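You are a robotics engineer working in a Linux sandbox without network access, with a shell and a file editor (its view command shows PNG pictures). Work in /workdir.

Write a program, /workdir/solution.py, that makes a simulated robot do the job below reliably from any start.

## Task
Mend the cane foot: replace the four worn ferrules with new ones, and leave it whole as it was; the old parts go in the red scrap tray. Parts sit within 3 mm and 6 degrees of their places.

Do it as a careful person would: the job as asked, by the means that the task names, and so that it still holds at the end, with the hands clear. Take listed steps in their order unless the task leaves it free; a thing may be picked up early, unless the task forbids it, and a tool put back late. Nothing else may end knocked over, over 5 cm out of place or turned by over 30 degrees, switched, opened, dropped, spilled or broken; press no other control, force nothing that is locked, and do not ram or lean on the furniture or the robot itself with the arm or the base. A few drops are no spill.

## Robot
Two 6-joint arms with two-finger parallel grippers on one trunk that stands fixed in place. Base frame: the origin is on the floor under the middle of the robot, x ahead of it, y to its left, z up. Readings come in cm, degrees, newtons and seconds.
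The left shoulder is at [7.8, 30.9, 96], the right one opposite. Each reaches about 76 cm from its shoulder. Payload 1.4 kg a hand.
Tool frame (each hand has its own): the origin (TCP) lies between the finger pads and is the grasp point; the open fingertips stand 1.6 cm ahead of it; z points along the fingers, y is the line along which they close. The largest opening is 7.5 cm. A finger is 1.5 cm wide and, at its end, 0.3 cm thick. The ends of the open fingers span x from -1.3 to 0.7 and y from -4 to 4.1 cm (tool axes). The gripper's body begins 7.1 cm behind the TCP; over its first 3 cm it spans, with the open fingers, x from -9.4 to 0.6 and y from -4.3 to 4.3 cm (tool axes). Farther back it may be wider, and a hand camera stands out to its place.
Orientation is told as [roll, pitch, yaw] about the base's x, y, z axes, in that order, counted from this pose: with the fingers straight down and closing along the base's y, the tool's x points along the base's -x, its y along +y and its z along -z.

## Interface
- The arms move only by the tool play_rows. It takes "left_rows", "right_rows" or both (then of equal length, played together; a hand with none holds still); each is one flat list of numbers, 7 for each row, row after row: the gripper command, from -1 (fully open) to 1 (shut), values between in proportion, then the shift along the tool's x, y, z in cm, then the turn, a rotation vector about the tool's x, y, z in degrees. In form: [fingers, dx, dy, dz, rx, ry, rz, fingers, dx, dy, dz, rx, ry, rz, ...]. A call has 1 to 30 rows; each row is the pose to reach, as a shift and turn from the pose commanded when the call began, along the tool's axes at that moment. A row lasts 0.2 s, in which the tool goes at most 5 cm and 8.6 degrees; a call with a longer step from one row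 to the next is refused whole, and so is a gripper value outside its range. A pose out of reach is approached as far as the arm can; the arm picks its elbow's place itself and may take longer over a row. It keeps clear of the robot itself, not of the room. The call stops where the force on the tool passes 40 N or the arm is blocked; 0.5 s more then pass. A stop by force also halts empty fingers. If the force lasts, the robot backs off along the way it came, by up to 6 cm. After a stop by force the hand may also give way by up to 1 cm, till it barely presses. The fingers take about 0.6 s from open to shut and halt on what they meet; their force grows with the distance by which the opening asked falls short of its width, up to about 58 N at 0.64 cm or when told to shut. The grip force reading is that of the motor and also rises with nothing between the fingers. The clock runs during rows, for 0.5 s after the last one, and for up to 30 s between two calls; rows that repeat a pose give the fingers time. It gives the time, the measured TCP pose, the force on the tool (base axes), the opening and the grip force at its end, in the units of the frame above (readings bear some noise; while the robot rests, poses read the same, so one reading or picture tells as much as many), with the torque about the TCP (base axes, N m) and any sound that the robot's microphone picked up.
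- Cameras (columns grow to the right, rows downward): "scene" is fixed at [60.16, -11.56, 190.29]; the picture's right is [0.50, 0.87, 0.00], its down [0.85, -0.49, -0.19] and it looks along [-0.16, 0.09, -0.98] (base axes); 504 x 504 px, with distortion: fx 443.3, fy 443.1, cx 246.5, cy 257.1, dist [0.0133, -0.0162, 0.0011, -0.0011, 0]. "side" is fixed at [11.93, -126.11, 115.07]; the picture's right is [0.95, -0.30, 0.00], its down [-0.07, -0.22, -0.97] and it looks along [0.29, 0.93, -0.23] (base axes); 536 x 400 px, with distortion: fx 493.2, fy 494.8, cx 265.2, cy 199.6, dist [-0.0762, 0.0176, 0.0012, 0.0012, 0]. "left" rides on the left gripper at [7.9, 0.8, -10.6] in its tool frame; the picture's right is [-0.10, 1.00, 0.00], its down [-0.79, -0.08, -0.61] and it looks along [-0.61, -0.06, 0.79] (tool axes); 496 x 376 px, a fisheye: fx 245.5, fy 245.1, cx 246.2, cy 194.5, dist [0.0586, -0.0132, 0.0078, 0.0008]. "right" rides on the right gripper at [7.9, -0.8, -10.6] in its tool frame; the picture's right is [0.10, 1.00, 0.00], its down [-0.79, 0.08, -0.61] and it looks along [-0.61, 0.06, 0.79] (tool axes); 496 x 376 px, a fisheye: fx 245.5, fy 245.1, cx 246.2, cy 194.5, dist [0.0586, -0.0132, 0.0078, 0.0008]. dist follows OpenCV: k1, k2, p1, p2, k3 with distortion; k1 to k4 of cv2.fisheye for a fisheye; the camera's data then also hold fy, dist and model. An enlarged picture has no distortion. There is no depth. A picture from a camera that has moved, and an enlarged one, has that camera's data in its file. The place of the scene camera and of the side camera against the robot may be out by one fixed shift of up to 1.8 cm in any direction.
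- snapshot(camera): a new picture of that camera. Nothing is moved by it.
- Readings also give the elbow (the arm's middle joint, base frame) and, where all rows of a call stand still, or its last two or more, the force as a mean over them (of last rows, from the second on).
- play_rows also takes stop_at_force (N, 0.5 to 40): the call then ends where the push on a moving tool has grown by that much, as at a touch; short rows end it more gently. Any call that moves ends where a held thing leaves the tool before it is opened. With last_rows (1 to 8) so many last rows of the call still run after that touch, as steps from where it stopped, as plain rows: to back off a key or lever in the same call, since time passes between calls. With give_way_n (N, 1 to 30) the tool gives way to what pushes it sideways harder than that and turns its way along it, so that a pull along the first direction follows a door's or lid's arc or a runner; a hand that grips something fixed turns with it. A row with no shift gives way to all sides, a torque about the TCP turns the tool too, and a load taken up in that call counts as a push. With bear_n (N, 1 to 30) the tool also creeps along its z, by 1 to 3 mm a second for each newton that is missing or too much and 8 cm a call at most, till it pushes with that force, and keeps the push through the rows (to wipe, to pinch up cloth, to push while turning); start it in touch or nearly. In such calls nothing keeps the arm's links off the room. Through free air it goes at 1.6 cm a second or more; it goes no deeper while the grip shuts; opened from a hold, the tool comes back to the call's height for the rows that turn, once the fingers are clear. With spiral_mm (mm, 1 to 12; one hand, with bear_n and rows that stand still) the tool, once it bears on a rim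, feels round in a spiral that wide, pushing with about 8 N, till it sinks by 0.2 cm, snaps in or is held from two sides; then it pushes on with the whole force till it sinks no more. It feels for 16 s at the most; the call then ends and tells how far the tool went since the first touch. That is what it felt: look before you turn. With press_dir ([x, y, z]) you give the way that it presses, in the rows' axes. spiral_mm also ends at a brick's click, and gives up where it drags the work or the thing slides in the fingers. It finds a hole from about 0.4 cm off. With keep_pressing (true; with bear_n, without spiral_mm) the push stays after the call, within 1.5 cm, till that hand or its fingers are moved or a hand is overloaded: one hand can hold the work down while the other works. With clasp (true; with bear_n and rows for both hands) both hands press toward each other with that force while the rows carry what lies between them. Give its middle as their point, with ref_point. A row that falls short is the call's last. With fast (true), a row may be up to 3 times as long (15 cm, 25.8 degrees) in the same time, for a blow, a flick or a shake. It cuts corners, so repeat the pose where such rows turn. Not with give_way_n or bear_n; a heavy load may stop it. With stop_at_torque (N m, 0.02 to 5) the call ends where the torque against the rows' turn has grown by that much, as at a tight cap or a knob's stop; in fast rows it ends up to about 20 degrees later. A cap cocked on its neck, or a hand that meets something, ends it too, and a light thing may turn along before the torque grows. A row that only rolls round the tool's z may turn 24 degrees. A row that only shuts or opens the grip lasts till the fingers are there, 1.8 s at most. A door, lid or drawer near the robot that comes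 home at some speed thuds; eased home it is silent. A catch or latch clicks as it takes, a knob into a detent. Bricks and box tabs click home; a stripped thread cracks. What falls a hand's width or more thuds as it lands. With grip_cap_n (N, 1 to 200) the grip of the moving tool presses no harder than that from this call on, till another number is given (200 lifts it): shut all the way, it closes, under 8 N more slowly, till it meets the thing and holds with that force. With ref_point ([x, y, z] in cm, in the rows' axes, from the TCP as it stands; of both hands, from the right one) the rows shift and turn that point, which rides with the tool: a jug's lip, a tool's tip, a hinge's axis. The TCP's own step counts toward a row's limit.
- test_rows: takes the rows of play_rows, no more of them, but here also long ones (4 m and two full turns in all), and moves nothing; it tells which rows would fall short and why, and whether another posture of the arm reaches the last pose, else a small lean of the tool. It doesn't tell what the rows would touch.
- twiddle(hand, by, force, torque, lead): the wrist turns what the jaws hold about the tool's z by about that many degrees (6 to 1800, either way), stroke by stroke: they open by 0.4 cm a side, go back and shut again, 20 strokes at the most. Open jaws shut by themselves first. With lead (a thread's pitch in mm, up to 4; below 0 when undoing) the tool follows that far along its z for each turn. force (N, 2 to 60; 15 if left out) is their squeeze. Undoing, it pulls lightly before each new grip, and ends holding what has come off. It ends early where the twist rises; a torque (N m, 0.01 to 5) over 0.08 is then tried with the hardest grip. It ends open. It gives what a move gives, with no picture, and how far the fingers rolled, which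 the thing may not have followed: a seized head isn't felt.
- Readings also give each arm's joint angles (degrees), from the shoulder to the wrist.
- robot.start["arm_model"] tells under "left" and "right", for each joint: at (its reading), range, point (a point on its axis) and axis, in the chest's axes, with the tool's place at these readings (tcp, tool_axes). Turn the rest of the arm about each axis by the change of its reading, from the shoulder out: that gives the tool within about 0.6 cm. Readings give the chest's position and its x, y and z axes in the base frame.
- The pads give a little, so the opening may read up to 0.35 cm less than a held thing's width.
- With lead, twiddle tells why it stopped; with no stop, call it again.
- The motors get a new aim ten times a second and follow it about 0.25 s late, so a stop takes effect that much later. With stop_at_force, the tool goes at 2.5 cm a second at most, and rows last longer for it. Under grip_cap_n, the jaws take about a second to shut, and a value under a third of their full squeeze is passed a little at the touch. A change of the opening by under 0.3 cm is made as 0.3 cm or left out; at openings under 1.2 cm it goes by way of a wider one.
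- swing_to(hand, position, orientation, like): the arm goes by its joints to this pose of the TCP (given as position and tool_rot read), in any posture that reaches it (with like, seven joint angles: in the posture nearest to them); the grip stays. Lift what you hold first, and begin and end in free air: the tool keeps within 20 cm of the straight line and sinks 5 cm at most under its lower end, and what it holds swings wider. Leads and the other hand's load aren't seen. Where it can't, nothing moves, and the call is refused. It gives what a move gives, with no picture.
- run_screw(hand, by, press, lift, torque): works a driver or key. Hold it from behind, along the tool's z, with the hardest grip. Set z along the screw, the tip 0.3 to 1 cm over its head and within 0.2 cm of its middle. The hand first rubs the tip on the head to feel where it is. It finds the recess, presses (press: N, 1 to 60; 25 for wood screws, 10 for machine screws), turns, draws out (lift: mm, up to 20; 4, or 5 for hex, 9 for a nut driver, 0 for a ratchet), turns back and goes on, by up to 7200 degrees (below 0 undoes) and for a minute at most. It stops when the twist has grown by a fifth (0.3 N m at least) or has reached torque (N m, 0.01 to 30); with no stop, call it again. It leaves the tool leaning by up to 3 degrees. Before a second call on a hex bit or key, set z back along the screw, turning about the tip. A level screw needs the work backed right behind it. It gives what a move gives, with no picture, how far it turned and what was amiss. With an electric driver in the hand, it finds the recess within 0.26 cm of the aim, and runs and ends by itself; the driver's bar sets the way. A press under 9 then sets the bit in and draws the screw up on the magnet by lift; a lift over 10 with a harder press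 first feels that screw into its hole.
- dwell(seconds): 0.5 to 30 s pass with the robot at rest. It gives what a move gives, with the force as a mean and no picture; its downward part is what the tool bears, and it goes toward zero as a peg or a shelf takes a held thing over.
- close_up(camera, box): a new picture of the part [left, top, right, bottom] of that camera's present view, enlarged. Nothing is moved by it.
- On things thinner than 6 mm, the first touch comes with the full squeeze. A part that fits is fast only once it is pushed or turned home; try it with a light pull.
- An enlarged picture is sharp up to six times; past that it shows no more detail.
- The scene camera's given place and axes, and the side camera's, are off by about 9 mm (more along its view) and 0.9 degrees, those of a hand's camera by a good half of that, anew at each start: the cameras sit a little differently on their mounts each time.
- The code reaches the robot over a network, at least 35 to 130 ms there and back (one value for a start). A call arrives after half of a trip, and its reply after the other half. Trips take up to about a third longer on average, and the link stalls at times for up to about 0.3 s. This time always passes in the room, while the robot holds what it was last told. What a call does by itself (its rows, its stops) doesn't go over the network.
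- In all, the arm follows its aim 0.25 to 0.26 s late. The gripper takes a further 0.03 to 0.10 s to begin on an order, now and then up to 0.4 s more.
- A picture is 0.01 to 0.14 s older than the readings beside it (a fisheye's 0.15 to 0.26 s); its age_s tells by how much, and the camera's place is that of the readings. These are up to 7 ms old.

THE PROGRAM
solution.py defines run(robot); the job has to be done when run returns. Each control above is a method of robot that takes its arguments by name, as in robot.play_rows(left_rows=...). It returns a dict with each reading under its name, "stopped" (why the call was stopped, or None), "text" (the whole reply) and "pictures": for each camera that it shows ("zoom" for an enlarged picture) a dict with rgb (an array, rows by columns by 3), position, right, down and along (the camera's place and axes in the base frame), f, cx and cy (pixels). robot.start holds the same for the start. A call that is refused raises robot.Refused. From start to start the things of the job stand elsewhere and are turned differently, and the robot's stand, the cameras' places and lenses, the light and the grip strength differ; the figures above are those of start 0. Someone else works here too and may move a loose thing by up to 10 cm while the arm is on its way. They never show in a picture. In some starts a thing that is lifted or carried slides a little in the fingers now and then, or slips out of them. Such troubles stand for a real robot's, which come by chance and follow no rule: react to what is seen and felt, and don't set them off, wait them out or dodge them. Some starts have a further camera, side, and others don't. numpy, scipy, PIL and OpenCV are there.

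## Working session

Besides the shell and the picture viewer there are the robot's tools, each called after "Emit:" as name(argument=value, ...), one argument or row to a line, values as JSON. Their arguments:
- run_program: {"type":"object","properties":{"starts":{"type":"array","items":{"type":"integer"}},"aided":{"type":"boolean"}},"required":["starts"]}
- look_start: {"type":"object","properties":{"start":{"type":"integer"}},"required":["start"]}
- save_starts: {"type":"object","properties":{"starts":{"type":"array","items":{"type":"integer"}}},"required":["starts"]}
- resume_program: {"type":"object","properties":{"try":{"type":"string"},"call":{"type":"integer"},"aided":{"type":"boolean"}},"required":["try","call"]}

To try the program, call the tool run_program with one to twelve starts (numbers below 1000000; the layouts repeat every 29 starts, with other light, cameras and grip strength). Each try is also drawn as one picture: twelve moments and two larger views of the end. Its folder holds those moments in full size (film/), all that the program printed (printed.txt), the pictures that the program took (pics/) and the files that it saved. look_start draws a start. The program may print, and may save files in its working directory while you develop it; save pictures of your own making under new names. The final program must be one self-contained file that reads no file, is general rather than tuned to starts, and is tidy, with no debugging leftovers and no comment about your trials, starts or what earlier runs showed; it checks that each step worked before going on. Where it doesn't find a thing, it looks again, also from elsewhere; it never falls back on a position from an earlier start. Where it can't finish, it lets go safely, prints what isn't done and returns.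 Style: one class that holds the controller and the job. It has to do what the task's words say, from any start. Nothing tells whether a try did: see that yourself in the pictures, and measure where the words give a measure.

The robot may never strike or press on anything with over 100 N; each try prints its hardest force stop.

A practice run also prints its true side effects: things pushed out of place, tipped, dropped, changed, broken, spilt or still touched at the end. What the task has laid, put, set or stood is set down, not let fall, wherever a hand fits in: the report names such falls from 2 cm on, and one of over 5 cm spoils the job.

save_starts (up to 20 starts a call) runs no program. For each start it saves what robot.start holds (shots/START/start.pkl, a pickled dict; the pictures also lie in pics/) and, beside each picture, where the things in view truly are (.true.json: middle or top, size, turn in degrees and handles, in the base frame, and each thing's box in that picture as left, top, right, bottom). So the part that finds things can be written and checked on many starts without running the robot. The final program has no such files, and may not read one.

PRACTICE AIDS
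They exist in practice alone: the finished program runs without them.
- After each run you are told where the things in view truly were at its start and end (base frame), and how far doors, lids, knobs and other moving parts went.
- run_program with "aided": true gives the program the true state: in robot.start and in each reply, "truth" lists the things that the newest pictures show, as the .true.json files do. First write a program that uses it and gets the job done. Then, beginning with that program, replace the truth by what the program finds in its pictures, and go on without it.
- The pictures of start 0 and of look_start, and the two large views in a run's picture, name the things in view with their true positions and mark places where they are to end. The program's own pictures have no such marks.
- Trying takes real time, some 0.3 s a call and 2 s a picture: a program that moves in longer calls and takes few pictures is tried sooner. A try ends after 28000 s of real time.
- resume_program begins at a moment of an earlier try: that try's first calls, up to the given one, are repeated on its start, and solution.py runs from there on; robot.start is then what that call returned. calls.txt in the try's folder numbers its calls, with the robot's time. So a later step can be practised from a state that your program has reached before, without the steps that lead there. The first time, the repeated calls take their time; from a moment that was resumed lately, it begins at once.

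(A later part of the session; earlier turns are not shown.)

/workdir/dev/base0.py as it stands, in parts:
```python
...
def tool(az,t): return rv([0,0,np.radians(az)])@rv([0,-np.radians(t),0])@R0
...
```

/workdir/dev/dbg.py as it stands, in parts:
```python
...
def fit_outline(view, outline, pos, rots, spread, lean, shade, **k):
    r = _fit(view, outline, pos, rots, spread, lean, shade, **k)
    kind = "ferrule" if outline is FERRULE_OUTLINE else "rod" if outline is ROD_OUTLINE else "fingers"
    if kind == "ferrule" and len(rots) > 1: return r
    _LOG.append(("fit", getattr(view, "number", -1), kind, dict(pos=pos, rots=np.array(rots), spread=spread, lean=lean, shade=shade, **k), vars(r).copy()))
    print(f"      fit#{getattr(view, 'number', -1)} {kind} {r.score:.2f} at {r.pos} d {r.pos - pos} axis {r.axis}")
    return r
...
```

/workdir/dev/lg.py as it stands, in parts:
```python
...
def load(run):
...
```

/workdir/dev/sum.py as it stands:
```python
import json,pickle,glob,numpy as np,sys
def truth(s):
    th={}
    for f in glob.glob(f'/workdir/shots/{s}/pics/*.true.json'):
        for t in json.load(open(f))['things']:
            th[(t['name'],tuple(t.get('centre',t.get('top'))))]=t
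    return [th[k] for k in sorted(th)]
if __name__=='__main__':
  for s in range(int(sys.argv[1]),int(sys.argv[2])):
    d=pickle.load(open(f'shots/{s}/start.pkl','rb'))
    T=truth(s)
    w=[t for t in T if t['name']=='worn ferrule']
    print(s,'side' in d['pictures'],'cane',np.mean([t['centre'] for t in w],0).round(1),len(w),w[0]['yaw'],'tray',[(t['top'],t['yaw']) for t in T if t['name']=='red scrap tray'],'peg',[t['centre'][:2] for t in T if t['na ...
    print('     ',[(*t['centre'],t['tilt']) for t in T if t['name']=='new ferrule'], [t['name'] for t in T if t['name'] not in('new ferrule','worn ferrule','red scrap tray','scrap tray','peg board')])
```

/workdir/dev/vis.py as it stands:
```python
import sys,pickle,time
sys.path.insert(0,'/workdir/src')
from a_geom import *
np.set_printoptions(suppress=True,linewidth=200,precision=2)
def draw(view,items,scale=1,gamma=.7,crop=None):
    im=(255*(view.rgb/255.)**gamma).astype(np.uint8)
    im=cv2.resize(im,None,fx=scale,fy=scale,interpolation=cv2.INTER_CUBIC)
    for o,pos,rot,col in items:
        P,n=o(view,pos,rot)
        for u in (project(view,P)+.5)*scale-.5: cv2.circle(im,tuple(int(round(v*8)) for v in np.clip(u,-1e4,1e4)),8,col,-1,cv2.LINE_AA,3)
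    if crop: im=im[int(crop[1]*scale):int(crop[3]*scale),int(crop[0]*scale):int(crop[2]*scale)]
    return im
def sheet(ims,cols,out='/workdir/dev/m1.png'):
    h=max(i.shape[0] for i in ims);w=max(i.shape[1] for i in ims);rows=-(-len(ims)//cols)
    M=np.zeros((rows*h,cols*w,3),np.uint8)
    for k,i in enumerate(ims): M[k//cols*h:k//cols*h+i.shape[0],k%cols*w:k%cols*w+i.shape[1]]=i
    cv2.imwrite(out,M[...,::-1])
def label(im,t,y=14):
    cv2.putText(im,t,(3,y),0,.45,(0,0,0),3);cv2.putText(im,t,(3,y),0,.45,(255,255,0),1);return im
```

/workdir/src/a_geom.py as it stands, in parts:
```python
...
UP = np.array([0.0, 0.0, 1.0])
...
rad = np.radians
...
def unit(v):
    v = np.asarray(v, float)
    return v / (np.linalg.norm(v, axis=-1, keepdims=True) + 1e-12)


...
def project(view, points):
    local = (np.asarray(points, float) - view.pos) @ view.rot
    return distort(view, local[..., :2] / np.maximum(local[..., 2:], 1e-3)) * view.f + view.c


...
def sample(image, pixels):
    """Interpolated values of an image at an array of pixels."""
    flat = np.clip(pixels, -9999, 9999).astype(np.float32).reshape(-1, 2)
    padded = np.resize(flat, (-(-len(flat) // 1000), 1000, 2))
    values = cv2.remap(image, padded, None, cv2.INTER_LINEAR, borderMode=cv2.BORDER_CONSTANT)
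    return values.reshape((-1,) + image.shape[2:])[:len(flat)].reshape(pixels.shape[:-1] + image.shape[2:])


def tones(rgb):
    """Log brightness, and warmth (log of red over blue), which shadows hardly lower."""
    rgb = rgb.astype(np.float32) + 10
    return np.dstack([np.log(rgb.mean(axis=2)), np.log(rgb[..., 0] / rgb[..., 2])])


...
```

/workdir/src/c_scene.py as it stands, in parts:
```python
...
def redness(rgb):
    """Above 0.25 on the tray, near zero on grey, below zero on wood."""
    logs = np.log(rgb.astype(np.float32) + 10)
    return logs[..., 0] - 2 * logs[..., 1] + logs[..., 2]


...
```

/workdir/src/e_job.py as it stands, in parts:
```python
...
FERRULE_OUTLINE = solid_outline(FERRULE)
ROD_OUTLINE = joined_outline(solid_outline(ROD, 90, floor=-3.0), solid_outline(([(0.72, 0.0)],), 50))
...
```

```bash
cd /workdir/dev && cat > s2.py <<'EOF'
from lg import *
from sum import truth
np.set_printoptions(suppress=True,linewidth=220,precision=2)
for run in sys.argv[1:]:
    V,F,P=load(run);T=truth(int(run.split('start')[1])%29);legs=np.array([t['centre'] for t in T if t['name']=='worn ferrule'])
    print(run)
    for f in F:
        if f.kind!='rod' or f.score<.5: continue
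        v=V[f.n];hs=[h for h in F if h.n==f.n and h.kind=='ferrule'];h=hs[0]
        r=[p for p in P if p[1]<f.n][-1][5];w=r[v.camera+'_gripper_width'];ff=r[v.camera+'_finger_force']
        new=[t for t in (v.truth or []) if t['name']=='new ferrule' and t['centre'][2]>84.6]
        if not new: continue
        t=new[0];leg=legs[np.argmin(np.linalg.norm(legs-f.pos,axis=1))]+.8*UP
        fw=unit((f.pos-v.pos)*[1,1,0]);B=np.array([fw,np.cross(UP,fw),UP]);y=v.tool[1][:,1]
        s='%d w %.2f ff %.1f tilt %2.0f gap %.1f tt %2.0f'%(f.n,w,ff,np.degrees(np.arcsin(-v.tool[1][2,0])),t['centre'][2]-2-leg[2],t['tilt'])
        for k in(1,.97,.94,.91):
            S=np.eye(3)-(1-k)*np.outer(y,y)
            g=fit_outline(v,FERRULE_OUTLINE,h.pos,[S@h.rot],[.5,.2,.5],rad([1,5,1]),'black',frame=v.tool[1])
            e=B@((g.pos-f.pos)-(t['centre']-leg));s+=' | %.2f %5.2f %5.2f %5.2f'%(g.score,*e)
        print(s)
EOF
python s2.py 010_start1 010_start9 010_start12 010_start16 2>&1 | cut -c1-200
```

```text
010_start1
79 w 2.94 ff 3.6 tilt 45 gap 2.2 tt  6 | 0.72  0.39 -1.72  0.02 | 0.83  0.16 -1.73  0.11 | 0.91 -0.14 -1.72  0.23 | 0.88 -0.45 -1.70  0.34
81 w 2.94 ff 4.0 tilt 38 gap 0.9 tt 13 | 0.80  0.94 -1.72 -0.70 | 0.87  0.47 -1.73 -0.42 | 0.90 -0.01 -1.73 -0.14 | 0.87 -0.47 -1.73  0.13
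102 w 2.94 ff 3.6 tilt 65 gap 2.5 tt  5 | 0.63  0.65 -0.02  0.08 | 0.75  0.07 -0.02  0.14 | 0.92 -0.38 -0.02  0.13 | 0.67 -0.80 -0.02  0.03
121 w 2.94 ff 3.6 tilt 65 gap 2.4 tt  4 | 0.63  0.67 -0.04  0.02 | 0.87  0.12 -0.04  0.07 | 0.91 -0.30 -0.05  0.04 | 0.89 -0.75 -0.05  0.02
123 w 2.94 ff 3.7 tilt 58 gap 0.6 tt 10 | 0.87  0.68  0.00  0.11 | 0.88  0.18 -0.01  0.18 | 0.91 -0.29 -0.02  0.24 | 0.87 -0.79 -0.03  0.31
145 w 2.75 ff 7.5 tilt 65 gap 2.2 tt  5 | 0.63 -0.39  0.09  0.04 | 0.63  1.08 -0.06 -0.04 | 0.63  0.52 -0.06  0.01 | 0.91 -0.14 -0.06  0.10
147 w 2.75 ff 7.8 tilt 41 gap 0.9 tt 28 | 0.81  1.65  0.04 -1.44 | 0.85  1.15  0.03 -1.23 | 0.89  0.69  0.01 -1.01 | 0.94  0.20 -0.01 -0.76
150 w 2.75 ff 6.9 tilt 64 gap 0.2 tt  4 | 0.87  1.52 -0.08 -0.01 | 0.86  1.02 -0.08 -0.04 | 0.86  0.49 -0.08 -0.02 | 0.87 -0.02 -0.08 -0.00
152 w 2.78 ff 7.8 tilt 69 gap 0.3 tt  1 | 0.86  1.61 -0.02 -0.04 | 0.87  1.09 -0.02 -0.07 | 0.87  0.56 -0.02 -0.12 | 0.91 -0.00 -0.03 -0.12
157 w 2.78 ff 6.8 tilt 74 gap 0.4 tt  1 | 0.85  1.55 -0.08  0.16 | 0.86  1.05 -0.08  0.08 | 0.86  0.41 -0.07 -0.01 | 0.89  0.04 -0.08 -0.07
159 w 2.78 ff 7.2 tilt 73 gap 0.5 tt  0 | 0.84  1.46 -0.01  0.09 | 0.86  0.96 -0.01  0.01 | 0.84  0.45 -0.01 -0.06 | 0.88 -0.05 -0.01 -0.13
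203 w 2.94 ff 3.5 tilt 45 gap 2.4 tt  5 | 0.75 -0.03 -1.69  0.15 | 0.85 -0.29 -1.68  0.25 | 0.90 -0.60 -1.67  0.36 | 0.87 -0.89 -1.66  0.47
205 w 2.94 ff 3.9 tilt 37 gap 0.7 tt 12 | 0.81  0.65 -1.67 -0.42 | 0.87  0.17 -1.67 -0.14 | 0.91 -0.31 -1.67  0.14 | 0.91 -0.78 -1.67  0.42
227 w 3.14 ff 7.2 tilt 65 gap 2.0 tt 18 | 0.33 -1.01 -0.05  0.33 | 0.33 -1.04 -0.04  0.35 | 0.31 -0.21 -0.26  0.18 | 0.32 -0.82 -0.20  0.38
010_start9
79 w 2.92 ff 3.8 tilt 59 gap 2.9 tt  2 | 0.87  0.83  0.40 -0.13 | 0.92  0.29  0.39 -0.05 | 0.95 -0.23  0.38  0.01 | 0.94 -0.73  0.37  0.07
81 w 2.92 ff 4.0 tilt 59 gap 0.6 tt  3 | 0.89  0.90  0.10  0.16 | 0.90  0.38  0.11  0.23 | 0.94 -0.14  0.12  0.30 | 0.91 -0.65  0.13  0.36
83 w 2.92 ff 3.7 tilt 59 gap 0.3 tt  2 | 0.87  1.19  0.07 -0.20 | 0.88  0.67  0.08 -0.13 | 0.92  0.16  0.08 -0.07 | 0.90 -0.36  0.09 -0.01
86 w 2.92 ff 4.0 tilt 59 gap 0.6 tt  1 | 0.90  1.18  0.10 -0.02 | 0.89  0.66  0.10  0.04 | 0.93  0.14  0.09  0.10 | 0.92 -0.33  0.08  0.16
88 w 2.92 ff 3.7 tilt 58 gap 0.8 tt  3 | 0.89  0.96  0.13 -0.25 | 0.89  0.45  0.12 -0.17 | 0.93 -0.07  0.12 -0.09 | 0.90 -0.60  0.11 -0.01
90 w 2.92 ff 3.8 tilt 59 gap 0.7 tt  2 | 0.89  1.04  0.10 -0.06 | 0.90  0.52  0.09  0.01 | 0.94  0.00  0.09  0.07 | 0.93 -0.51  0.09  0.14
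92 w 2.92 ff 3.5 tilt 58 gap 0.4 tt  3 | 0.89  1.19  0.17 -0.12 | 0.89  0.69  0.17 -0.04 | 0.93  0.18  0.17  0.03 | 0.92 -0.33  0.18  0.11
94 w 2.92 ff 3.7 tilt 58 gap 0.7 tt  2 | 0.88  0.99  0.13 -0.17 | 0.89  0.47  0.12 -0.10 | 0.93 -0.04  0.11 -0.02 | 0.91 -0.56  0.11  0.05
99 w 2.92 ff 3.8 tilt 61 gap 0.5 tt 12 | 0.85  0.99  0.17 -0.03 | 0.86  0.49  0.17  0.01 | 0.89  0.02  0.16  0.04 | 0.88 -0.43  0.16  0.08
101 w 2.96 ff 4.5 tilt 71 gap 0.2 tt  2 | 0.81  1.09  0.10  0.13 | 0.82  0.63  0.10  0.07 | 0.86  0.14  0.10  0.02 | 0.82 -0.34  0.11 -0.03
103 w 2.92 ff 3.7 tilt 71 gap 0.3 tt  2 | 0.81  1.25  0.20  0.03 | 0.83  0.75  0.20 -0.02 | 0.87  0.27  0.20 -0.08 | 0.83 -0.22  0.19 -0.14
124 w 2.96 ff 3.6 tilt 65 gap 3.2 tt  6 | 0.79  0.41  0.49  0.03 | 0.87 -0.10  0.48  0.05 | 0.93 -0.59  0.47  0.06 | 0.93 -1.02  0.45  0.03
126 w 2.96 ff 3.3 tilt 64 gap 0.0 tt  2 | 0.76  0.78  0.20  0.10 | 0.78  0.45  0.20  0.04 | 0.76  0.01  0.20 -0.00 | 0.76 -0.52  0.20  0.04
129 w 2.96 ff 2.6 tilt 55 gap 0.7 tt 11 | 0.88  1.04  0.04 -0.32 | 0.89  0.55  0.04 -0.22 | 0.91  0.06  0.04 -0.11 | 0.85 -0.40  0.05 -0.03
131 w 2.96 ff 3.4 tilt 64 gap 0.2 tt  1 | 0.90  1.03  0.16 -0.02 | 0.91  0.53  0.17 -0.00 | 0.93  0.03  0.17  0.01 | 0.90 -0.47  0.18  0.03
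133 w 2.96 ff 3.1 tilt 65 gap 0.5 tt  0 | 0.89  0.89  0.16 -0.03 | 0.90  0.39  0.16 -0.02 | 0.92 -0.12  0.15 -0.00 | 0.89 -0.60  0.14  0.01
135 w 2.96 ff 2.7 tilt 64 gap 0.6 tt  1 | 0.90  0.93  0.13 -0.07 | 0.90  0.43  0.13 -0.05 | 0.92 -0.07  0.13 -0.04 | 0.88 -0.51  0.14 -0.04
140 w 2.96 ff 3.4 tilt 77 gap 0.2 tt  3 | 0.79  0.89  0.13  0.22 | 0.82  0.42  0.13  0.13 | 0.86 -0.05  0.13  0.03 | 0.80 -0.51  0.13 -0.06
160 w 2.92 ff 3.2 tilt 65 gap 2.7 tt  3 | 0.68 -0.80  0.46  0.01 | 0.71 -0.80  0.43  0.01 | 0.93 -0.74  0.38  0.03 | 0.93 -0.90  0.36 -0.04
162 w 2.92 ff 3.4 tilt 42 gap 0.7 tt 24 | 0.82  0.95  0.13 -0.55 | 0.83  0.50  0.13 -0.33 | 0.89  0.05  0.13 -0.10 | 0.86 -0.40  0.14  0.13
182 w 2.96 ff 2.7 tilt 65 gap 2.9 tt  3 | 0.67 -0.66  0.43  0.06 | 0.76 -0.64  0.47  0.07 | 0.94 -0.66  0.51  0.07 | 0.93 -0.69  0.48  0.05
184 w 2.96 ff 3.1 tilt 42 gap 0.7 tt 23 | 0.84  0.85  0.09 -0.45 | 0.85  0.39  0.09 -0.21 | 0.89 -0.06  0.09  0.01 | 0.88 -0.47  0.09  0.20
186 w 2.96 ff 2.4 tilt 64 gap 0.2 tt 15 | 0.81  0.91  0.10  0.06 | 0.82  0.43  0.10  0.09 | 0.80 -0.04  0.10  0.12 | 0.81 -0.52  0.11  0.15
204 w 2.92 ff 2.9 tilt 64 gap 2.8 tt  4 | 0.81  0.96  0.45 -0.06 | 0.88  0.45  0.44 -0.03 | 0.93 -0.03  0.43 -0.01 | 0.93 -0.46  0.42 -0.02
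206 w 2.92 ff 3.7 tilt 64 gap 0.2 tt  2 | 0.89  1.08  0.05 -0.06 | 0.90  0.57  0.06 -0.03 | 0.93  0.09  0.07 -0.00 | 0.89 -0.42  0.08  0.03
208 w 2.92 ff 3.9 tilt 65 gap 0.5 tt  0 | 0.90  1.01  0.07 -0.06 | 0.92  0.50  0.07 -0.04 | 0.93  0.01  0.07 -0.03 | 0.92 -0.49  0.07 -0.01
210 w 2.92 ff 3.5 tilt 65 gap 0.5 tt  0 | 0.89  1.01  0.19 -0.07 | 0.91  0.50  0.19 -0.05 | 0.92  0.01  0.19 -0.04 | 0.90 -0.49  0.18 -0.02
215 w 2.92 ff 2.9 tilt 76 gap 0.2 tt  2 | 0.85  0.99  0.17  0.06 | 0.88  0.52  0.16 -0.02 | 0.88  0.06  0.16 -0.10 | 0.88 -0.41  0.16 -0.18
235 w 2.96 ff 3.1 tilt 65 gap 2.8 tt  5 | 0.63  0.77  0.42 -0.13 | 0.62  0.26  0.40 -0.10 | 0.92 -0.27  0.38 -0.05 | 0.89 -0.64  0.37 -0.08
237 w 2.96 ff 2.8 tilt 46 gap 0.5 tt 20 | 0.81  0.95  0.11 -0.42 | 0.85  0.49  0.12 -0.24 | 0.89  0.04  0.12 -0.05 | 0.86 -0.42  0.12  0.13
239 w 2.96 ff 2.9 tilt 65 gap 0.2 tt  7 | 0.87  0.81  0.15  0.14 | 0.88  0.33  0.15  0.15 | 0.86 -0.15  0.16  0.17 | 0.84 -0.62  0.16  0.18
241 w 2.96 ff 3.1 tilt 71 gap 0.0 tt  2 | 0.78  0.93  0.16  0.15 | 0.77  0.45  0.16  0.11 | 0.74  0.04  0.16 -0.00 | 0.76 -0.50  0.16  0.02
261 w 2.92 ff 3.5 tilt 65 gap 3.2 tt  4 | 0.71  0.45  0.46 -0.02 | 0.86 -0.05  0.45  0.01 | 0.93 -0.54  0.43  0.02 | 0.93 -0.98  0.42 -0.00
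263 w 2.92 ff 3.1 tilt 64 gap 0.2 tt  2 | 0.89  0.97  0.10 -0.03 | 0.89  0.45  0.11  0.01 | 0.93 -0.04  0.12  0.03 | 0.90 -0.55  0.13  0.06
265 w 2.92 ff 3.5 tilt 65 gap 0.2 tt  1 | 0.90  1.04  0.16 -0.01 | 0.90  0.53  0.16  0.01 | 0.93  0.04  0.17  0.01 | 0.91 -0.47  0.17  0.04
267 w 2.92 ff 3.5 tilt 64 gap 0.8 tt  2 | 0.90  0.93  0.16 -0.08 | 0.90  0.42  0.15 -0.04 | 0.93 -0.07  0.15 -0.03 | 0.92 -0.57  0.14  0.01
269 w 2.92 ff 3.1 tilt 62 gap 0.5 tt  3 | 0.90  0.93  0.17 -0.07 | 0.90  0.42  0.17 -0.02 | 0.93 -0.06  0.16  0.01 | 0.90 -0.57  0.16  0.06
271 w 2.92 ff 3.3 tilt 61 gap 0.5 tt  4 | 0.90  0.99  0.15  0.02 | 0.90  0.49  0.14  0.07 | 0.93 -0.00  0.14  0.11 | 0.91 -0.51  0.14  0.16
295 w 2.75 ff 7.4 tilt 65 gap 2.9 tt  5 | 0.63 -0.36  0.54 -0.04 | 0.64  1.24  0.39 -0.08 | 0.67  0.77  0.39 -0.08 | 0.88  0.18  0.38 -0.03
297 w 2.75 ff 7.1 tilt 41 gap 0.8 tt 26 | 0.77  1.81  0.09 -0.99 | 0.83  1.31  0.09 -0.74 | 0.86  0.84  0.09 -0.50 | 0.93  0.35  0.10 -0.24
335 w 2.96 ff 3.3 tilt 65 gap 2.4 tt  5 | 0.71  0.60  0.29  0.21 | 0.80  0.22  0.29  0.00 | 0.94 -0.25  0.29  0.03 | 0.92 -0.38  0.27 -0.05
337 w 2.96 ff 3.4 tilt 39 gap 1.1 tt 27 | 0.82  0.92  0.06 -0.61 | 0.85  0.50  0.05 -0.37 | 0.90  0.08  0.05 -0.13 | 0.87 -0.32  0.04  0.10
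339 w 2.92 ff 3.5 tilt 64 gap 0.0 tt 15 | 0.83  0.97  0.10  0.14 | 0.83  0.51  0.11  0.17 | 0.85  0.05  0.11  0.21 | 0.83 -0.40  0.12  0.24
010_start12
81 w 2.95 ff 3.0 tilt 65 gap 3.7 tt  5 | 0.74  0.11  0.45  0.08 | 0.87  0.15  0.41  0.07 | 0.94 -0.04  0.38  0.03 | 0.91 -0.30  0.37 -0.04
83 w 2.95 ff 2.9 tilt 37 gap 0.5 tt 26 | 0.86  0.87  0.19 -0.47 | 0.91  0.45  0.18 -0.21 | 0.95  0.06  0.17  0.05 | 0.92 -0.35  0.16  0.31
85 w 2.95 ff 2.9 tilt 61 gap 0.4 tt 15 | 0.82  0.95  0.18 -0.02 | 0.84  0.50  0.19  0.04 | 0.83  0.05  0.19  0.09 | 0.81 -0.39  0.20  0.15
87 w 2.95 ff 3.0 tilt 76 gap 0.4 tt 11 | 0.84  1.00  0.12  0.05 | 0.89  0.57  0.12 -0.00 | 0.90  0.14  0.12 -0.06 | 0.85 -0.28  0.13 -0.11
108 w 2.92 ff 3.4 tilt 65 gap 3.5 tt  6 | 0.70  0.89  0.32  0.28 | 0.72  0.49  0.31  0.20 | 0.91 -0.07  0.31  0.09 | 0.94 -0.12  0.32  0.08
110 w 2.92 ff 2.7 tilt 40 gap 0.3 tt 21 | 0.73  0.92  0.14 -0.30 | 0.79  0.49  0.14 -0.05 | 0.83  0.06  0.14  0.20 | 0.83 -0.36  0.14  0.45
112 w 2.92 ff 3.3 tilt 60 gap 0.3 tt  7 | 0.84  1.06  0.14 -0.14 | 0.83  0.59  0.15 -0.06 | 0.89  0.13  0.15  0.02 | 0.86 -0.36  0.15  0.11
114 w 2.92 ff 3.6 tilt 68 gap 0.5 tt  0 | 0.85  1.01  0.15  0.04 | 0.85  0.53  0.15  0.06 | 0.89  0.05  0.15  0.08 | 0.87 -0.42  0.15  0.10
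116 w 2.92 ff 3.3 tilt 68 gap 0.6 tt  0 | 0.85  1.05  0.15 -0.05 | 0.85  0.57  0.15 -0.03 | 0.90  0.09  0.15 -0.01 | 0.87 -0.39  0.15  0.01
118 w 2.92 ff 3.6 tilt 67 gap 0.7 tt  1 | 0.84  1.01  0.16  0.06 | 0.84  0.53  0.16  0.09 | 0.88  0.05  0.15  0.11 | 0.86 -0.44  0.15  0.15
123 w 2.92 ff 3.9 tilt 77 gap 0.3 tt  2 | 0.81  1.17  0.15  0.09 | 0.81  0.72  0.16  0.03 | 0.85  0.26  0.16 -0.03 | 0.82 -0.18  0.17 -0.09
146 w 2.96 ff 3.4 tilt 65 gap 3.5 tt  5 | 0.72  0.94  0.32  0.18 | 0.83  0.13  0.34  0.04 | 0.93  0.00  0.31  0.01 | 0.95 -0.07  0.31 -0.01
148 w 2.96 ff 3.5 tilt 41 gap 0.4 tt 20 | 0.81  0.96  0.20 -0.29 | 0.88  0.51  0.20 -0.04 | 0.93  0.08  0.20  0.19 | 0.92 -0.31  0.20  0.39
150 w 2.96 ff 3.1 tilt 60 gap 0.4 tt  3 | 0.85  1.01  0.18 -0.06 | 0.87  0.52  0.18  0.03 | 0.90  0.04  0.19  0.11 | 0.87 -0.44  0.19  0.19
152 w 2.96 ff 3.3 tilt 63 gap 0.7 tt  0 | 0.86  0.91  0.16 -0.02 | 0.87  0.42  0.16  0.05 | 0.90 -0.07  0.17  0.11 | 0.88 -0.40  0.17  0.14
154 w 2.96 ff 2.5 tilt 63 gap 0.5 tt  0 | 0.84  1.02  0.17  0.08 | 0.86  0.53  0.18  0.14 | 0.90  0.04  0.18  0.20 | 0.89 -0.25  0.18  0.22
159 w 2.96 ff 3.8 tilt 76 gap 0.3 tt  1 | 0.82  1.11  0.19  0.18 | 0.83  0.65  0.19  0.12 | 0.84  0.19  0.20  0.06 | 0.82 -0.26  0.20  0.00
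182 w 2.92 ff 3.6 tilt 65 gap 3.6 tt  5 | 0.73  1.07  0.41  0.26 | 0.72  0.67  0.40  0.18 | 0.91  0.05  0.41  0.06 | 0.94 -0.02  0.39  0.03
184 w 2.92 ff 3.8 tilt 63 gap 0.0 tt  2 | 0.79  1.24  0.11 -0.12 | 0.84  0.74  0.11 -0.06 | 0.89  0.24  0.12 -0.00 | 0.86 -0.24  0.12  0.05
187 w 2.92 ff 3.4 tilt 62 gap 0.5 tt  0 | 0.84  1.06  0.23  0.04 | 0.87  0.57  0.23  0.11 | 0.90  0.07  0.23  0.18 | 0.88 -0.42  0.23  0.25
189 w 2.92 ff 3.9 tilt 62 gap 0.7 tt  1 | 0.84  1.15  0.16 -0.04 | 0.86  0.64  0.16  0.04 | 0.90  0.15  0.17  0.10 | 0.88 -0.34  0.17  0.17
191 w 2.92 ff 3.3 tilt 61 gap 0.6 tt  1 | 0.86  1.06  0.17 -0.01 | 0.87  0.57  0.17  0.06 | 0.91  0.07  0.17  0.14 | 0.90 -0.41  0.17  0.21
193 w 2.92 ff 3.7 tilt 60 gap 0.7 tt  2 | 0.85  1.16  0.19  0.04 | 0.86  0.66  0.18  0.12 | 0.90  0.17  0.18  0.20 | 0.89 -0.32  0.17  0.29
195 w 2.92 ff 3.8 tilt 59 gap 0.6 tt  2 | 0.85  1.15  0.21 -0.01 | 0.86  0.65  0.21  0.09 | 0.90  0.15  0.21  0.18 | 0.89 -0.33  0.21  0.27
200 w 2.92 ff 3.9 tilt 73 gap 0.3 tt  3 | 0.85  1.19  0.17  0.11 | 0.85  0.72  0.17  0.08 | 0.88  0.26  0.17  0.06 | 0.86 -0.22  0.18  0.03
224 w 2.95 ff 3.3 tilt 65 gap 3.7 tt  7 | 0.70  0.92  0.38  0.15 | 0.80  0.12  0.40  0.02 | 0.92  0.04  0.36 -0.00 | 0.90 -0.09  0.37 -0.07
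226 w 2.95 ff 2.7 tilt 41 gap 0.4 tt 21 | 0.81  0.86  0.20 -0.31 | 0.85  0.44  0.19 -0.08 | 0.87  0.01  0.19  0.16 | 0.87 -0.43  0.18  0.41
228 w 2.95 ff 3.0 tilt 60 gap 0.3 tt  7 | 0.84  0.90  0.17 -0.10 | 0.86  0.42  0.16 -0.01 | 0.89 -0.04  0.16  0.06 | 0.86 -0.51  0.16  0.15
230 w 2.95 ff 3.1 tilt 65 gap 0.5 tt  1 | 0.83  0.89  0.14 -0.02 | 0.83  0.40  0.15  0.03 | 0.88 -0.06  0.15  0.05 | 0.84 -0.55  0.16  0.10
232 w 2.95 ff 3.1 tilt 66 gap 0.5 tt  1 | 0.83  0.96  0.12 -0.01 | 0.83  0.47  0.13  0.03 | 0.88  0.00  0.13  0.06 | 0.86 -0.46  0.13  0.08
234 w 2.95 ff 2.7 tilt 67 gap 0.6 tt  1 | 0.83  0.93  0.22  0.04 | 0.85  0.42  0.22  0.07 | 0.88 -0.02  0.22  0.07 | 0.85 -0.49  0.22  0.09
258 w 2.92 ff 4.3 tilt 65 gap 3.5 tt  4 | 0.73  0.84  0.39  0.24 | 0.79 -0.02  0.44  0.08 | 0.92 -0.15  0.40  0.05 | 0.95 -0.21  0.39  0.01
260 w 2.92 ff 4.0 tilt 41 gap 0.3 tt 21 | 0.75  0.97  0.18 -0.31 | 0.78  0.53  0.17 -0.07 | 0.84  0.08  0.16  0.18 | 0.86 -0.27  0.17  0.36
262 w 2.92 ff 3.5 tilt 61 gap 0.2 tt  8 | 0.85  1.11  0.16  0.01 | 0.85  0.63  0.16  0.08 | 0.88  0.15  0.16  0.14 | 0.85 -0.33  0.16  0.21
264 w 2.92 ff 3.9 tilt 68 gap 0.5 tt  1 | 0.87  1.11  0.21 -0.01 | 0.86  0.62  0.21 -0.00 | 0.89  0.13  0.21  0.00 | 0.87 -0.35  0.21  0.02
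289 w 2.96 ff 3.1 tilt 65 gap 3.3 tt  5 | 0.72  0.96  0.36  0.35 | 0.81  0.13  0.39  0.22 | 0.93  0.04  0.36  0.18 | 0.94 -0.02  0.34  0.16
291 w 2.96 ff 2.9 tilt 40 gap 0.3 tt 24 | 0.75  0.93  0.19 -0.29 | 0.78  0.50  0.18 -0.05 | 0.85  0.07  0.18  0.19 | 0.82 -0.35  0.18  0.42
314 w 2.92 ff 3.6 tilt 65 gap 3.3 tt  6 | 0.67  0.17  0.39  0.14 | 0.77  0.11  0.37  0.13 | 0.90 -0.02  0.34  0.11 | 0.91 -0.11  0.34  0.06
316 w 2.92 ff 3.6 tilt 42 gap 0.3 tt 21 | 0.73  1.00  0.15 -0.34 | 0.78  0.57  0.15 -0.11 | 0.83  0.13  0.14  0.14 | 0.83 -0.29  0.13  0.38
318 w 2.92 ff 3.6 tilt 61 gap 0.4 tt 10 | 0.84  0.95  0.10 -0.13 | 0.83  0.50  0.10 -0.07 | 0.87  0.05  0.10 -0.01 | 0.85 -0.41  0.11  0.05
320 w 2.92 ff 3.6 tilt 65 gap 0.7 tt  6 | 0.84  0.88  0.22  0.03 | 0.84  0.40  0.22  0.07 | 0.87 -0.03  0.21  0.08 | 0.84 -0.46  0.20  0.09
322 w 2.92 ff 3.6 tilt 64 gap 0.5 tt  7 | 0.84  0.87  0.14 -0.02 | 0.84  0.40  0.15  0.02 | 0.86 -0.00  0.14  0.05 | 0.85 -0.46  0.15  0.08
324 w 2.92 ff 3.5 tilt 63 gap 0.6 tt  8 | 0.84  0.97  0.19  0.05 | 0.83  0.51  0.18  0.10 | 0.86  0.04  0.18  0.14 | 0.86 -0.42  0.18  0.18
326 w 2.92 ff 3.4 tilt 70 gap 0.4 tt  1 | 0.83  1.08  0.17  0.01 | 0.82  0.62  0.18 -0.00 | 0.87  0.16  0.18 -0.01 | 0.85 -0.31  0.18 -0.02
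328 w 2.92 ff 3.3 tilt 72 gap 0.6 tt  0 | 0.83  1.07  0.14  0.02 | 0.82  0.59  0.14  0.01 | 0.87  0.13  0.14 -0.02 | 0.85 -0.33  0.14 -0.04
010_start16
84 w 2.94 ff 3.1 tilt 46 gap 3.7 tt  3 | 0.70  0.67 -0.13 -0.36 | 0.73  0.41 -0.11 -0.26 | 0.79  0.00 -0.11 -0.09 | 0.78 -0.43 -0.11  0.10
86 w 3.06 ff 12.8 tilt 43 gap 0.7 tt  6 | 0.86  0.12  0.04 -0.26 | 0.85 -0.28  0.04 -0.06 | 0.84 -0.69  0.04  0.14 | 0.83 -1.12  0.03  0.36
88 w 3.08 ff 7.0 tilt 47 gap 0.6 tt  1 | 0.77  0.15 -0.01 -0.10 | 0.76 -0.26 -0.02  0.07 | 0.75 -0.67 -0.02  0.24 | 0.75 -1.06 -0.02  0.40
90 w 3.08 ff 7.1 tilt 47 gap 0.6 tt  1 | 0.80  0.15  0.02 -0.13 | 0.79 -0.27  0.02  0.04 | 0.76 -0.68  0.02  0.20 | 0.75 -1.12  0.02  0.38
141 w 2.94 ff 4.2 tilt 45 gap 3.1 tt  3 | 0.70  0.10 -0.15 -0.03 | 0.81 -0.03 -0.18  0.04 | 0.88 -0.27 -0.21  0.15 | 0.85 -0.52 -0.21  0.26
143 w 2.94 ff 4.0 tilt 38 gap 0.8 tt  9 | 0.90  0.20 -0.05 -0.15 | 0.90 -0.22 -0.06  0.14 | 0.93 -0.65 -0.07  0.42 | 0.88 -1.05 -0.09  0.68
145 w 3.10 ff 6.8 tilt 47 gap 0.4 tt  0 | 0.84 -0.08 -0.07  0.14 | 0.81 -0.50 -0.06  0.33 | 0.77 -0.92 -0.06  0.52 | 0.81 -1.36 -0.05  0.72
147 w 3.10 ff 7.0 tilt 46 gap 0.6 tt  1 | 0.85 -0.02 -0.06 -0.05 | 0.84 -0.42 -0.07  0.14 | 0.82 -0.83 -0.08  0.32 | 0.80 -1.20 -0.08  0.49
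149 w 3.10 ff 7.2 tilt 46 gap 0.5 tt  1 | 0.83 -0.00 -0.03 -0.07 | 0.84 -0.41 -0.03  0.12 | 0.83 -0.81 -0.03  0.30 | 0.80 -1.23 -0.03  0.50
185 w 3.02 ff 1.7 tilt 44 gap 3.0 tt  5 | 0.77  0.29 -0.07 -0.13 | 0.84 -0.23 -0.08  0.12 | 0.81 -0.50 -0.09  0.23 | 0.77 -1.01 -0.10  0.48
187 w 3.04 ff 2.1 tilt 42 gap 0.6 tt  6 | 0.75  0.39 -0.02 -0.10 | 0.75 -0.03 -0.03  0.12 | 0.71 -0.45 -0.04  0.35 | 0.70 -0.87 -0.05  0.59
189 w 2.68 ff 7.8 tilt 48 gap 0.1 tt  6 | 0.55  1.00  0.05 -0.02 | 0.61  0.77  0.06 -0.25 | 0.67  0.17  0.04  0.07 | 0.78 -0.10  0.02  0.20
192 w 2.66 ff 6.7 tilt 49 gap 0.1 tt  5 | 0.53  1.15  0.03 -0.35 | 0.56  0.69  0.03 -0.12 | 0.61  0.31  0.03  0.05 | 0.64 -0.12  0.03  0.25
195 w 2.66 ff 6.6 tilt 49 gap 0.6 tt  4 | 0.51  1.21 -0.02 -0.42 | 0.59  0.75 -0.02 -0.18 | 0.59  0.26 -0.01  0.07 | 0.63 -0.16 -0.01  0.27
197 w 2.66 ff 6.7 tilt 55 gap 0.5 tt  1 | 0.56  1.08 -0.03 -0.12 | 0.57  0.61 -0.03  0.06 | 0.62  0.16 -0.03  0.22 | 0.64 -0.28 -0.03  0.38
260 w 2.94 ff 3.7 tilt 54 gap 2.8 tt  5 | 0.57  0.70  0.02 -0.29 | 0.56  0.27  0.02 -0.17 | 0.78 -0.17  0.03 -0.04 | 0.77 -0.59  0.03  0.08
262 w 3.04 ff 25.8 tilt 57 gap 0.7 tt  1 | 0.74  0.06 -0.02 -0.02 | 0.71 -0.36 -0.04  0.08 | 0.70 -0.76 -0.04  0.17 | 0.68 -1.19 -0.06  0.27
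264 w 3.10 ff 7.6 tilt 57 gap 0.4 tt  1 | 0.76  0.02  0.03 -0.02 | 0.76 -0.39  0.03  0.07 | 0.74 -0.82  0.02  0.17 | 0.74 -1.21  0.01  0.25
266 w 3.10 ff 7.3 tilt 58 gap 0.7 tt  1 | 0.76 -0.00  0.01 -0.02 | 0.72 -0.42  0.01  0.07 | 0.73 -0.82  0.01  0.16 | 0.70 -1.28  0.01  0.28
```

```bash
cd /workdir && python dev/lg.py 4 380 010_start1 79 -79 81 203 010_start9 81 83 010_start12 83 85 && sed -n '/^put_on/,/^recover/p' runs/010_start1/printed.txt | cut -c1-190 | head -30
```

```text
put_on #77 t146 [ 43.04 -20.54  84.47]
    78 t152 r at [ 42.27 -20.64  92.2 ] t 45 az 23 miss [-0.08  0.07 -0.25] F [-0.1, 1.2, 4.2] w 2.94
      fit#79 ferrule 0.72 at [ 43.05 -20.08  90.18] d [ 0.17  0.27 -0.35] axis [-0.1  -0.07  0.99]
      fit#79 rod 0.65 at [ 41.96 -19.3   85.94] d [-0.98  1.17  0.55] axis [ 0.01 -0.03  1.  ]
    80 t155 r at [ 41.59 -19.71  90.74] t 38 az 22 miss [0.13 0.01 0.1 ] F [-0.8, 0.6, 2.4] w 2.94
      fit#81 ferrule 0.80 at [ 42.59 -19.09  88.27] d [ 0.48  0.19 -0.33] axis [0.15 0.03 0.99]
      fit#81 rod 0.56 at [ 42.11 -19.34  86.06] d [ 0.15 -0.04  0.11] axis [ 0.02 -0.03  1.  ]
    82 t158 r at [ 40.74 -20.02  90.78] t 47 az 23 miss [-0.07  0.09 -0.11] F [-0.1, -0.1, 2.5] w 2.94
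      fit#83 ferrule 0.81 at [ 42.09 -19.26  88.53] d [-0.01 -0.    0.  ] axis [ 0.01 -0.02  1.  ]
      fit#83 rod 0.39 at [ 42.1  -19.34  85.95] d [-0.  -0.  -0.1] axis [ 0.01 -0.03  1.  ]
Trouble: the bare leg is not to be seen
recover #83 t158
put_on #100 t191 [ 43.04 -20.54  84.47]
    101 t196 r at [ 42.31 -20.83  92.69] t 65 az 22 miss [ 0.04 -0.08  0.48] F [6.0, -0.6, -1.2] w 2.94
      fit#102 ferrule 0.63 at [ 44.06 -20.01  91.34] d [1.09 0.5  0.06] axis [-0.04  0.03  1.  ]
      fit#102 ferrule 0.64 at [ 43.84 -20.11  91.49] d [0.43 0.21 0.13] axis [-0.19 -0.05  0.98]
      fit#102 ferrule 0.76 at [ 43.84 -20.09  91.5 ] d [1.31 0.59 0.14] axis [0.21 0.13 0.97]
      fit#102 rod 0.89 at [ 42.54 -20.72  86.72] d [-0.4  -0.25  1.33] axis [-0.04 -0.04  1.  ]
Trouble: a ferrule has swung round in the fingers
recover #102 t196
put_on #119 t229 [ 43.04 -20.54  84.47]
    120 t234 r at [ 42.33 -20.79  92.39] t 65 az 22 miss [ 0.06 -0.04  0.18] F [6.1, 0.1, 0.0] w 2.94
      fit#121 ferrule 0.63 at [ 43.88 -20.04  91.21] d [0.87 0.44 0.19] axis [-0.03  0.01  1.  ]
      fit#121 ferrule 0.79 at [ 43.68 -20.12  91.32] d [0.23 0.18 0.22] axis [-0.13 -0.04  0.99]
      fit#121 rod 0.86 at [ 42.6  -20.76  86.76] d [-0.34 -0.29  1.37] axis [-0.04 -0.04  1.  ]
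    122 t237 r at [ 41.35 -21.4   90.45] t 58 az 23 miss [-0.01  0.03 -0.18] F [-1.1, 0.7, 4.3] w 2.94
      fit#123 ferrule 0.87 at [ 42.73 -20.64  88.99] d [ 0.19  0.1  -0.15] axis [0.1  0.04 0.99]
      fit#123 rod 0.77 at [ 42.72 -20.93  86.28] d [ 0.12 -0.17 -0.48] axis [0.09 0.01 1.  ]
    124 t240 r at [ 41.23 -21.71  89.96] t 65 az 23 miss [ 0.04 -0.01 -0.16] F [-0.1, 1.3, 4.1] w 2.94
      fit#125 ferrule 0.72 at [ 42.87 -20.88  88.54] d [ 0.12  0.06 -0.16] axis [ 0. -0.  1.]
```

View /workdir/dev/m1.png

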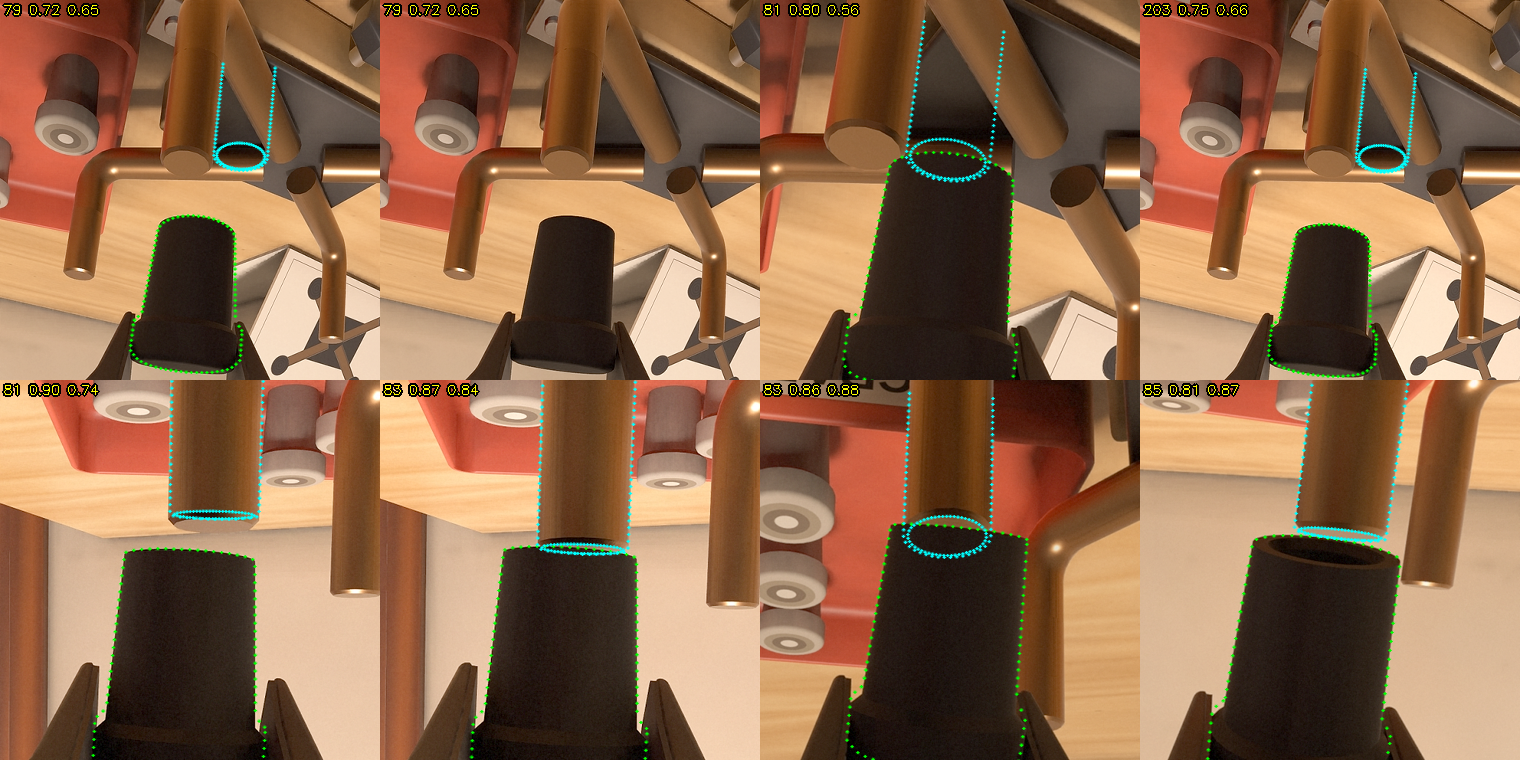

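```bash
cd /workdir/dev && cat > s3.py <<'EOF'
from lg import *
from sum import truth
np.set_printoptions(suppress=True,linewidth=220,precision=2)
for run in sys.argv[1:]:
    V,F,P=load(run)
    print(run)
    k=0
    for f in F:
        if f.kind!='rod' or f.args['spread']<.5: continue
        k+=1
        if k>5: break
        v=V[f.n];side=unit(np.cross(f.pos-v.pos,UP))
        pts=f.pos+np.linspace(-.65,.65,7)[:,None,None]*side-np.linspace(.9,2.8,8)[None,:,None]*f.axis
        px=project(v,pts);t=sample(tones(v.rgb),px);r=sample(redness(v.rgb),px)
        g=fit_outline(v,ROD_OUTLINE,f.args['pos'],[np.eye(3)],.8,rad([2.5,2.5,.01]),'other',tries=8)
        print(f.n,'%.2f'%f.score,'warm',np.median(t[...,1],axis=1),'light',np.median(t[...,0],axis=1),'red %.2f'%np.median(r),'sd %.2f'%t.std(axis=1).mean(),'d',f.pos-f.args['pos'],'| %.2f'%g.score,g.pos-f.pos)
EOF
python s3.py 010_start0 010_start1 010_start9 010_start12 010_start16 010_start4 2>&1 | cut -c1-220; grep -A3 "^pull_off" ../runs/010_start0/printed.txt | grep -E "fit#|pull_off" | head -24 | cut -c1-150
```

```text
010_start0
010_start1
79 0.65 warm [1.08 1.11 1.07 1.   0.66 0.42 0.43] light [4.17 4.19 4.17 4.14 3.98 3.76 3.71] red -0.08 sd 0.23 d [-0.98  1.17  0.55] | 0.71 [ 0.71 -1.44  0.43]
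102 0.89 warm [1.37 1.26 1.29 1.28 1.35 1.55 1.61] light [3.91 3.68 3.56 3.63 3.88 4.14 4.17] red -0.14 sd 0.03 d [-0.4  -0.25  1.33] | 0.89 [ 0.  0. -0.]
121 0.86 warm [1.34 1.25 1.26 1.3  1.36 1.48 1.6 ] light [4.03 3.82 3.7  3.75 4.01 4.28 4.3 ] red -0.15 sd 0.03 d [-0.34 -0.29  1.37] | 0.86 [0. 0. 0.]
145 0.86 warm [1.33 1.28 1.33 1.33 1.33 1.52 1.62] light [3.95 3.73 3.57 3.64 3.92 4.19 4.2 ] red -0.14 sd 0.04 d [-0.41 -0.28  1.3 ] | 0.86 [-0.  0.  0.]
203 0.66 warm [1.07 1.07 1.06 1.   0.56 0.42 0.44] light [4.19 4.29 4.22 4.22 4.03 3.81 3.79] red -0.07 sd 0.22 d [-0.65  1.32  0.42] | 0.67 [ 0.52 -1.55  0.44]
010_start9
79 0.80 warm [1.52 1.55 1.44 1.33 1.35 1.33 1.38] light [4.11 4.09 3.87 3.82 3.84 3.93 4.29] red -0.18 sd 0.05 d [-0.26 -0.33  0.6 ] | 0.80 [ 0.07 -0.02 -0.02]
124 0.78 warm [1.5  1.54 1.34 1.32 1.27 1.28 1.34] light [4.16 4.08 3.86 3.75 3.82 3.9  4.18] red -0.14 sd 0.04 d [-0.2  -0.33  0.64] | 0.78 [0. 0. 0.]
160 0.80 warm [1.55 1.54 1.36 1.31 1.25 1.29 1.31] light [4.25 4.15 3.94 3.82 3.9  3.96 4.25] red -0.12 sd 0.05 d [-0.14 -0.29  0.69] | 0.80 [ 0. -0. -0.]
182 0.78 warm [1.51 1.52 1.41 1.24 1.3  1.29 1.37] light [4.19 4.13 3.95 3.86 3.84 3.94 4.25] red -0.14 sd 0.05 d [-0.23 -0.34  0.69] | 0.78 [0. 0. 0.]
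204 0.82 warm [1.46 1.54 1.36 1.23 1.24 1.27 1.35] light [4.24 4.15 3.96 3.86 3.85 3.99 4.33] red -0.13 sd 0.05 d [-0.58 -0.1   0.76] | 0.82 [ 0.05 -0.02 -0.01]
010_start12
81 0.82 warm [1.57 1.6  1.36 1.32 1.36 1.4  1.47] light [3.95 3.79 3.62 3.56 3.53 3.77 4.07] red -0.16 sd 0.05 d [ 0.57 -0.35 -0.28] | 0.82 [ 0.01 -0.   -0.  ]
108 0.81 warm [1.63 1.58 1.37 1.31 1.37 1.4  1.45] light [4.04 3.91 3.74 3.67 3.68 3.9  4.25] red -0.16 sd 0.05 d [ 0.54 -0.35 -0.27] | 0.81 [0. 0. 0.]
146 0.81 warm [1.57 1.53 1.41 1.3  1.27 1.35 1.49] light [3.95 3.8  3.58 3.53 3.55 3.79 4.07] red -0.18 sd 0.04 d [ 0.53 -0.34 -0.28] | 0.81 [ 0. -0. -0.]
182 0.80 warm [1.59 1.58 1.38 1.35 1.38 1.39 1.44] light [4.04 3.92 3.74 3.68 3.67 3.92 4.28] red -0.18 sd 0.04 d [ 0.48 -0.33 -0.26] | 0.80 [ 0.03 -0.01 -0.01]
224 0.80 warm [1.61 1.54 1.36 1.34 1.33 1.39 1.46] light [4.   3.89 3.71 3.62 3.62 3.89 4.23] red -0.17 sd 0.04 d [ 0.51 -0.31 -0.25] | 0.80 [0. 0. 0.]
010_start16
84 0.79 warm [1.33 1.54 1.5  1.55 1.57 1.61 1.52] light [4.22 3.83 3.66 3.8  4.07 4.32 4.38] red -0.26 sd 0.05 d [0.05 0.16 0.44] | 0.79 [ 0.  0. -0.]
141 0.85 warm [1.49 1.45 1.47 1.62 1.67 1.53 1.46] light [3.93 3.58 3.5  3.71 3.95 3.99 3.87] red -0.26 sd 0.05 d [0.34 0.33 0.11] | 0.86 [ 0.  0. -0.]
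185 0.88 warm [1.5  1.52 1.64 1.75 1.86 1.99 1.96] light [3.85 3.78 4.03 4.1  4.14 4.08 4.  ] red -0.26 sd 0.06 d [0.36 0.15 0.08] | 0.88 [-0. -0.  0.]
260 0.84 warm [1.49 1.47 1.59 1.64 1.8  1.91 2.02] light [3.81 3.86 4.04 4.17 4.2  4.11 4.12] red -0.25 sd 0.06 d [0.38 0.07 0.12] | 0.84 [0. 0. 0.]
010_start4
pull_off #8 t10 [ 42.74 -31.37  84.21]
      fit#10 ferrule 0.80 at [ 42.38 -31.34  84.18] d [-0.36  0.03 -0.03] axis [ 0.03 -0.02  1.  ]
pull_off #19 t29 [ 42.84 -14.37  84.21]
      fit#21 ferrule 0.87 at [ 42.39 -14.7   84.18] d [-0.45 -0.33 -0.03] axis [ 0.03 -0.01  1.  ]
pull_off #30 t48 [ 54.74 -31.44  84.21]
      fit#32 ferrule 0.79 at [ 54.5  -31.34  84.21] d [-0.25  0.1  -0.  ] axis [ 0.03 -0.02  1.  ]
pull_off #43 t68 [ 54.84 -14.44  84.21]
      fit#45 ferrule 0.75 at [ 54.54 -14.66  84.04] d [-0.31 -0.22 -0.17] axis [ 0.03 -0.01  1.  ]
pull_off #62 t92 [ 42.74 -31.37  84.21]
      fit#64 ferrule 0.37 at [ 42.9  -28.94  83.53] d [ 0.16  2.43 -0.68] axis [-0.05  0.11  0.99]
pull_off #73 t106 [ 42.74 -31.37  84.21]
      fit#75 ferrule 0.34 at [ 42.86 -28.92  83.56] d [ 0.12  2.45 -0.65] axis [-0.06  0.07  1.  ]
pull_off #83 t119 [ 42.74 -31.37  84.21]
      fit#85 ferrule 0.35 at [ 42.69 -28.99  83.98] d [-0.05  2.38 -0.22] axis [-0.07  0.1   0.99]
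pull_off #93 t131 [ 42.74 -31.37  84.21]
      fit#95 ferrule 0.37 at [ 42.84 -28.95  83.71] d [ 0.09  2.42 -0.5 ] axis [-0.05  0.12  0.99]
pull_off #103 t143 [ 42.74 -31.37  84.21]
      fit#105 ferrule 0.36 at [ 42.65 -28.97  84.04] d [-0.09  2.4  -0.17] axis [-0.08  0.08  0.99]
pull_off #113 t156 [ 42.74 -31.37  84.21]
      fit#115 ferrule 0.30 at [ 43.66 -28.95  82.82] d [ 0.91  2.42 -1.39] axis [0.03 0.02 1.  ]
pull_off #123 t167 [ 42.74 -31.37  84.21]
      fit#125 ferrule 0.30 at [ 43.22 -28.97  83.38] d [ 0.47  2.41 -0.82] axis [0.   0.05 1.  ]
pull_off #133 t179 [ 42.74 -31.37  84.21]
      fit#135 ferrule 0.34 at [ 42.74 -28.91  83.97] d [ 0.    2.46 -0.24] axis [-0.05  0.07  1.  ]
```

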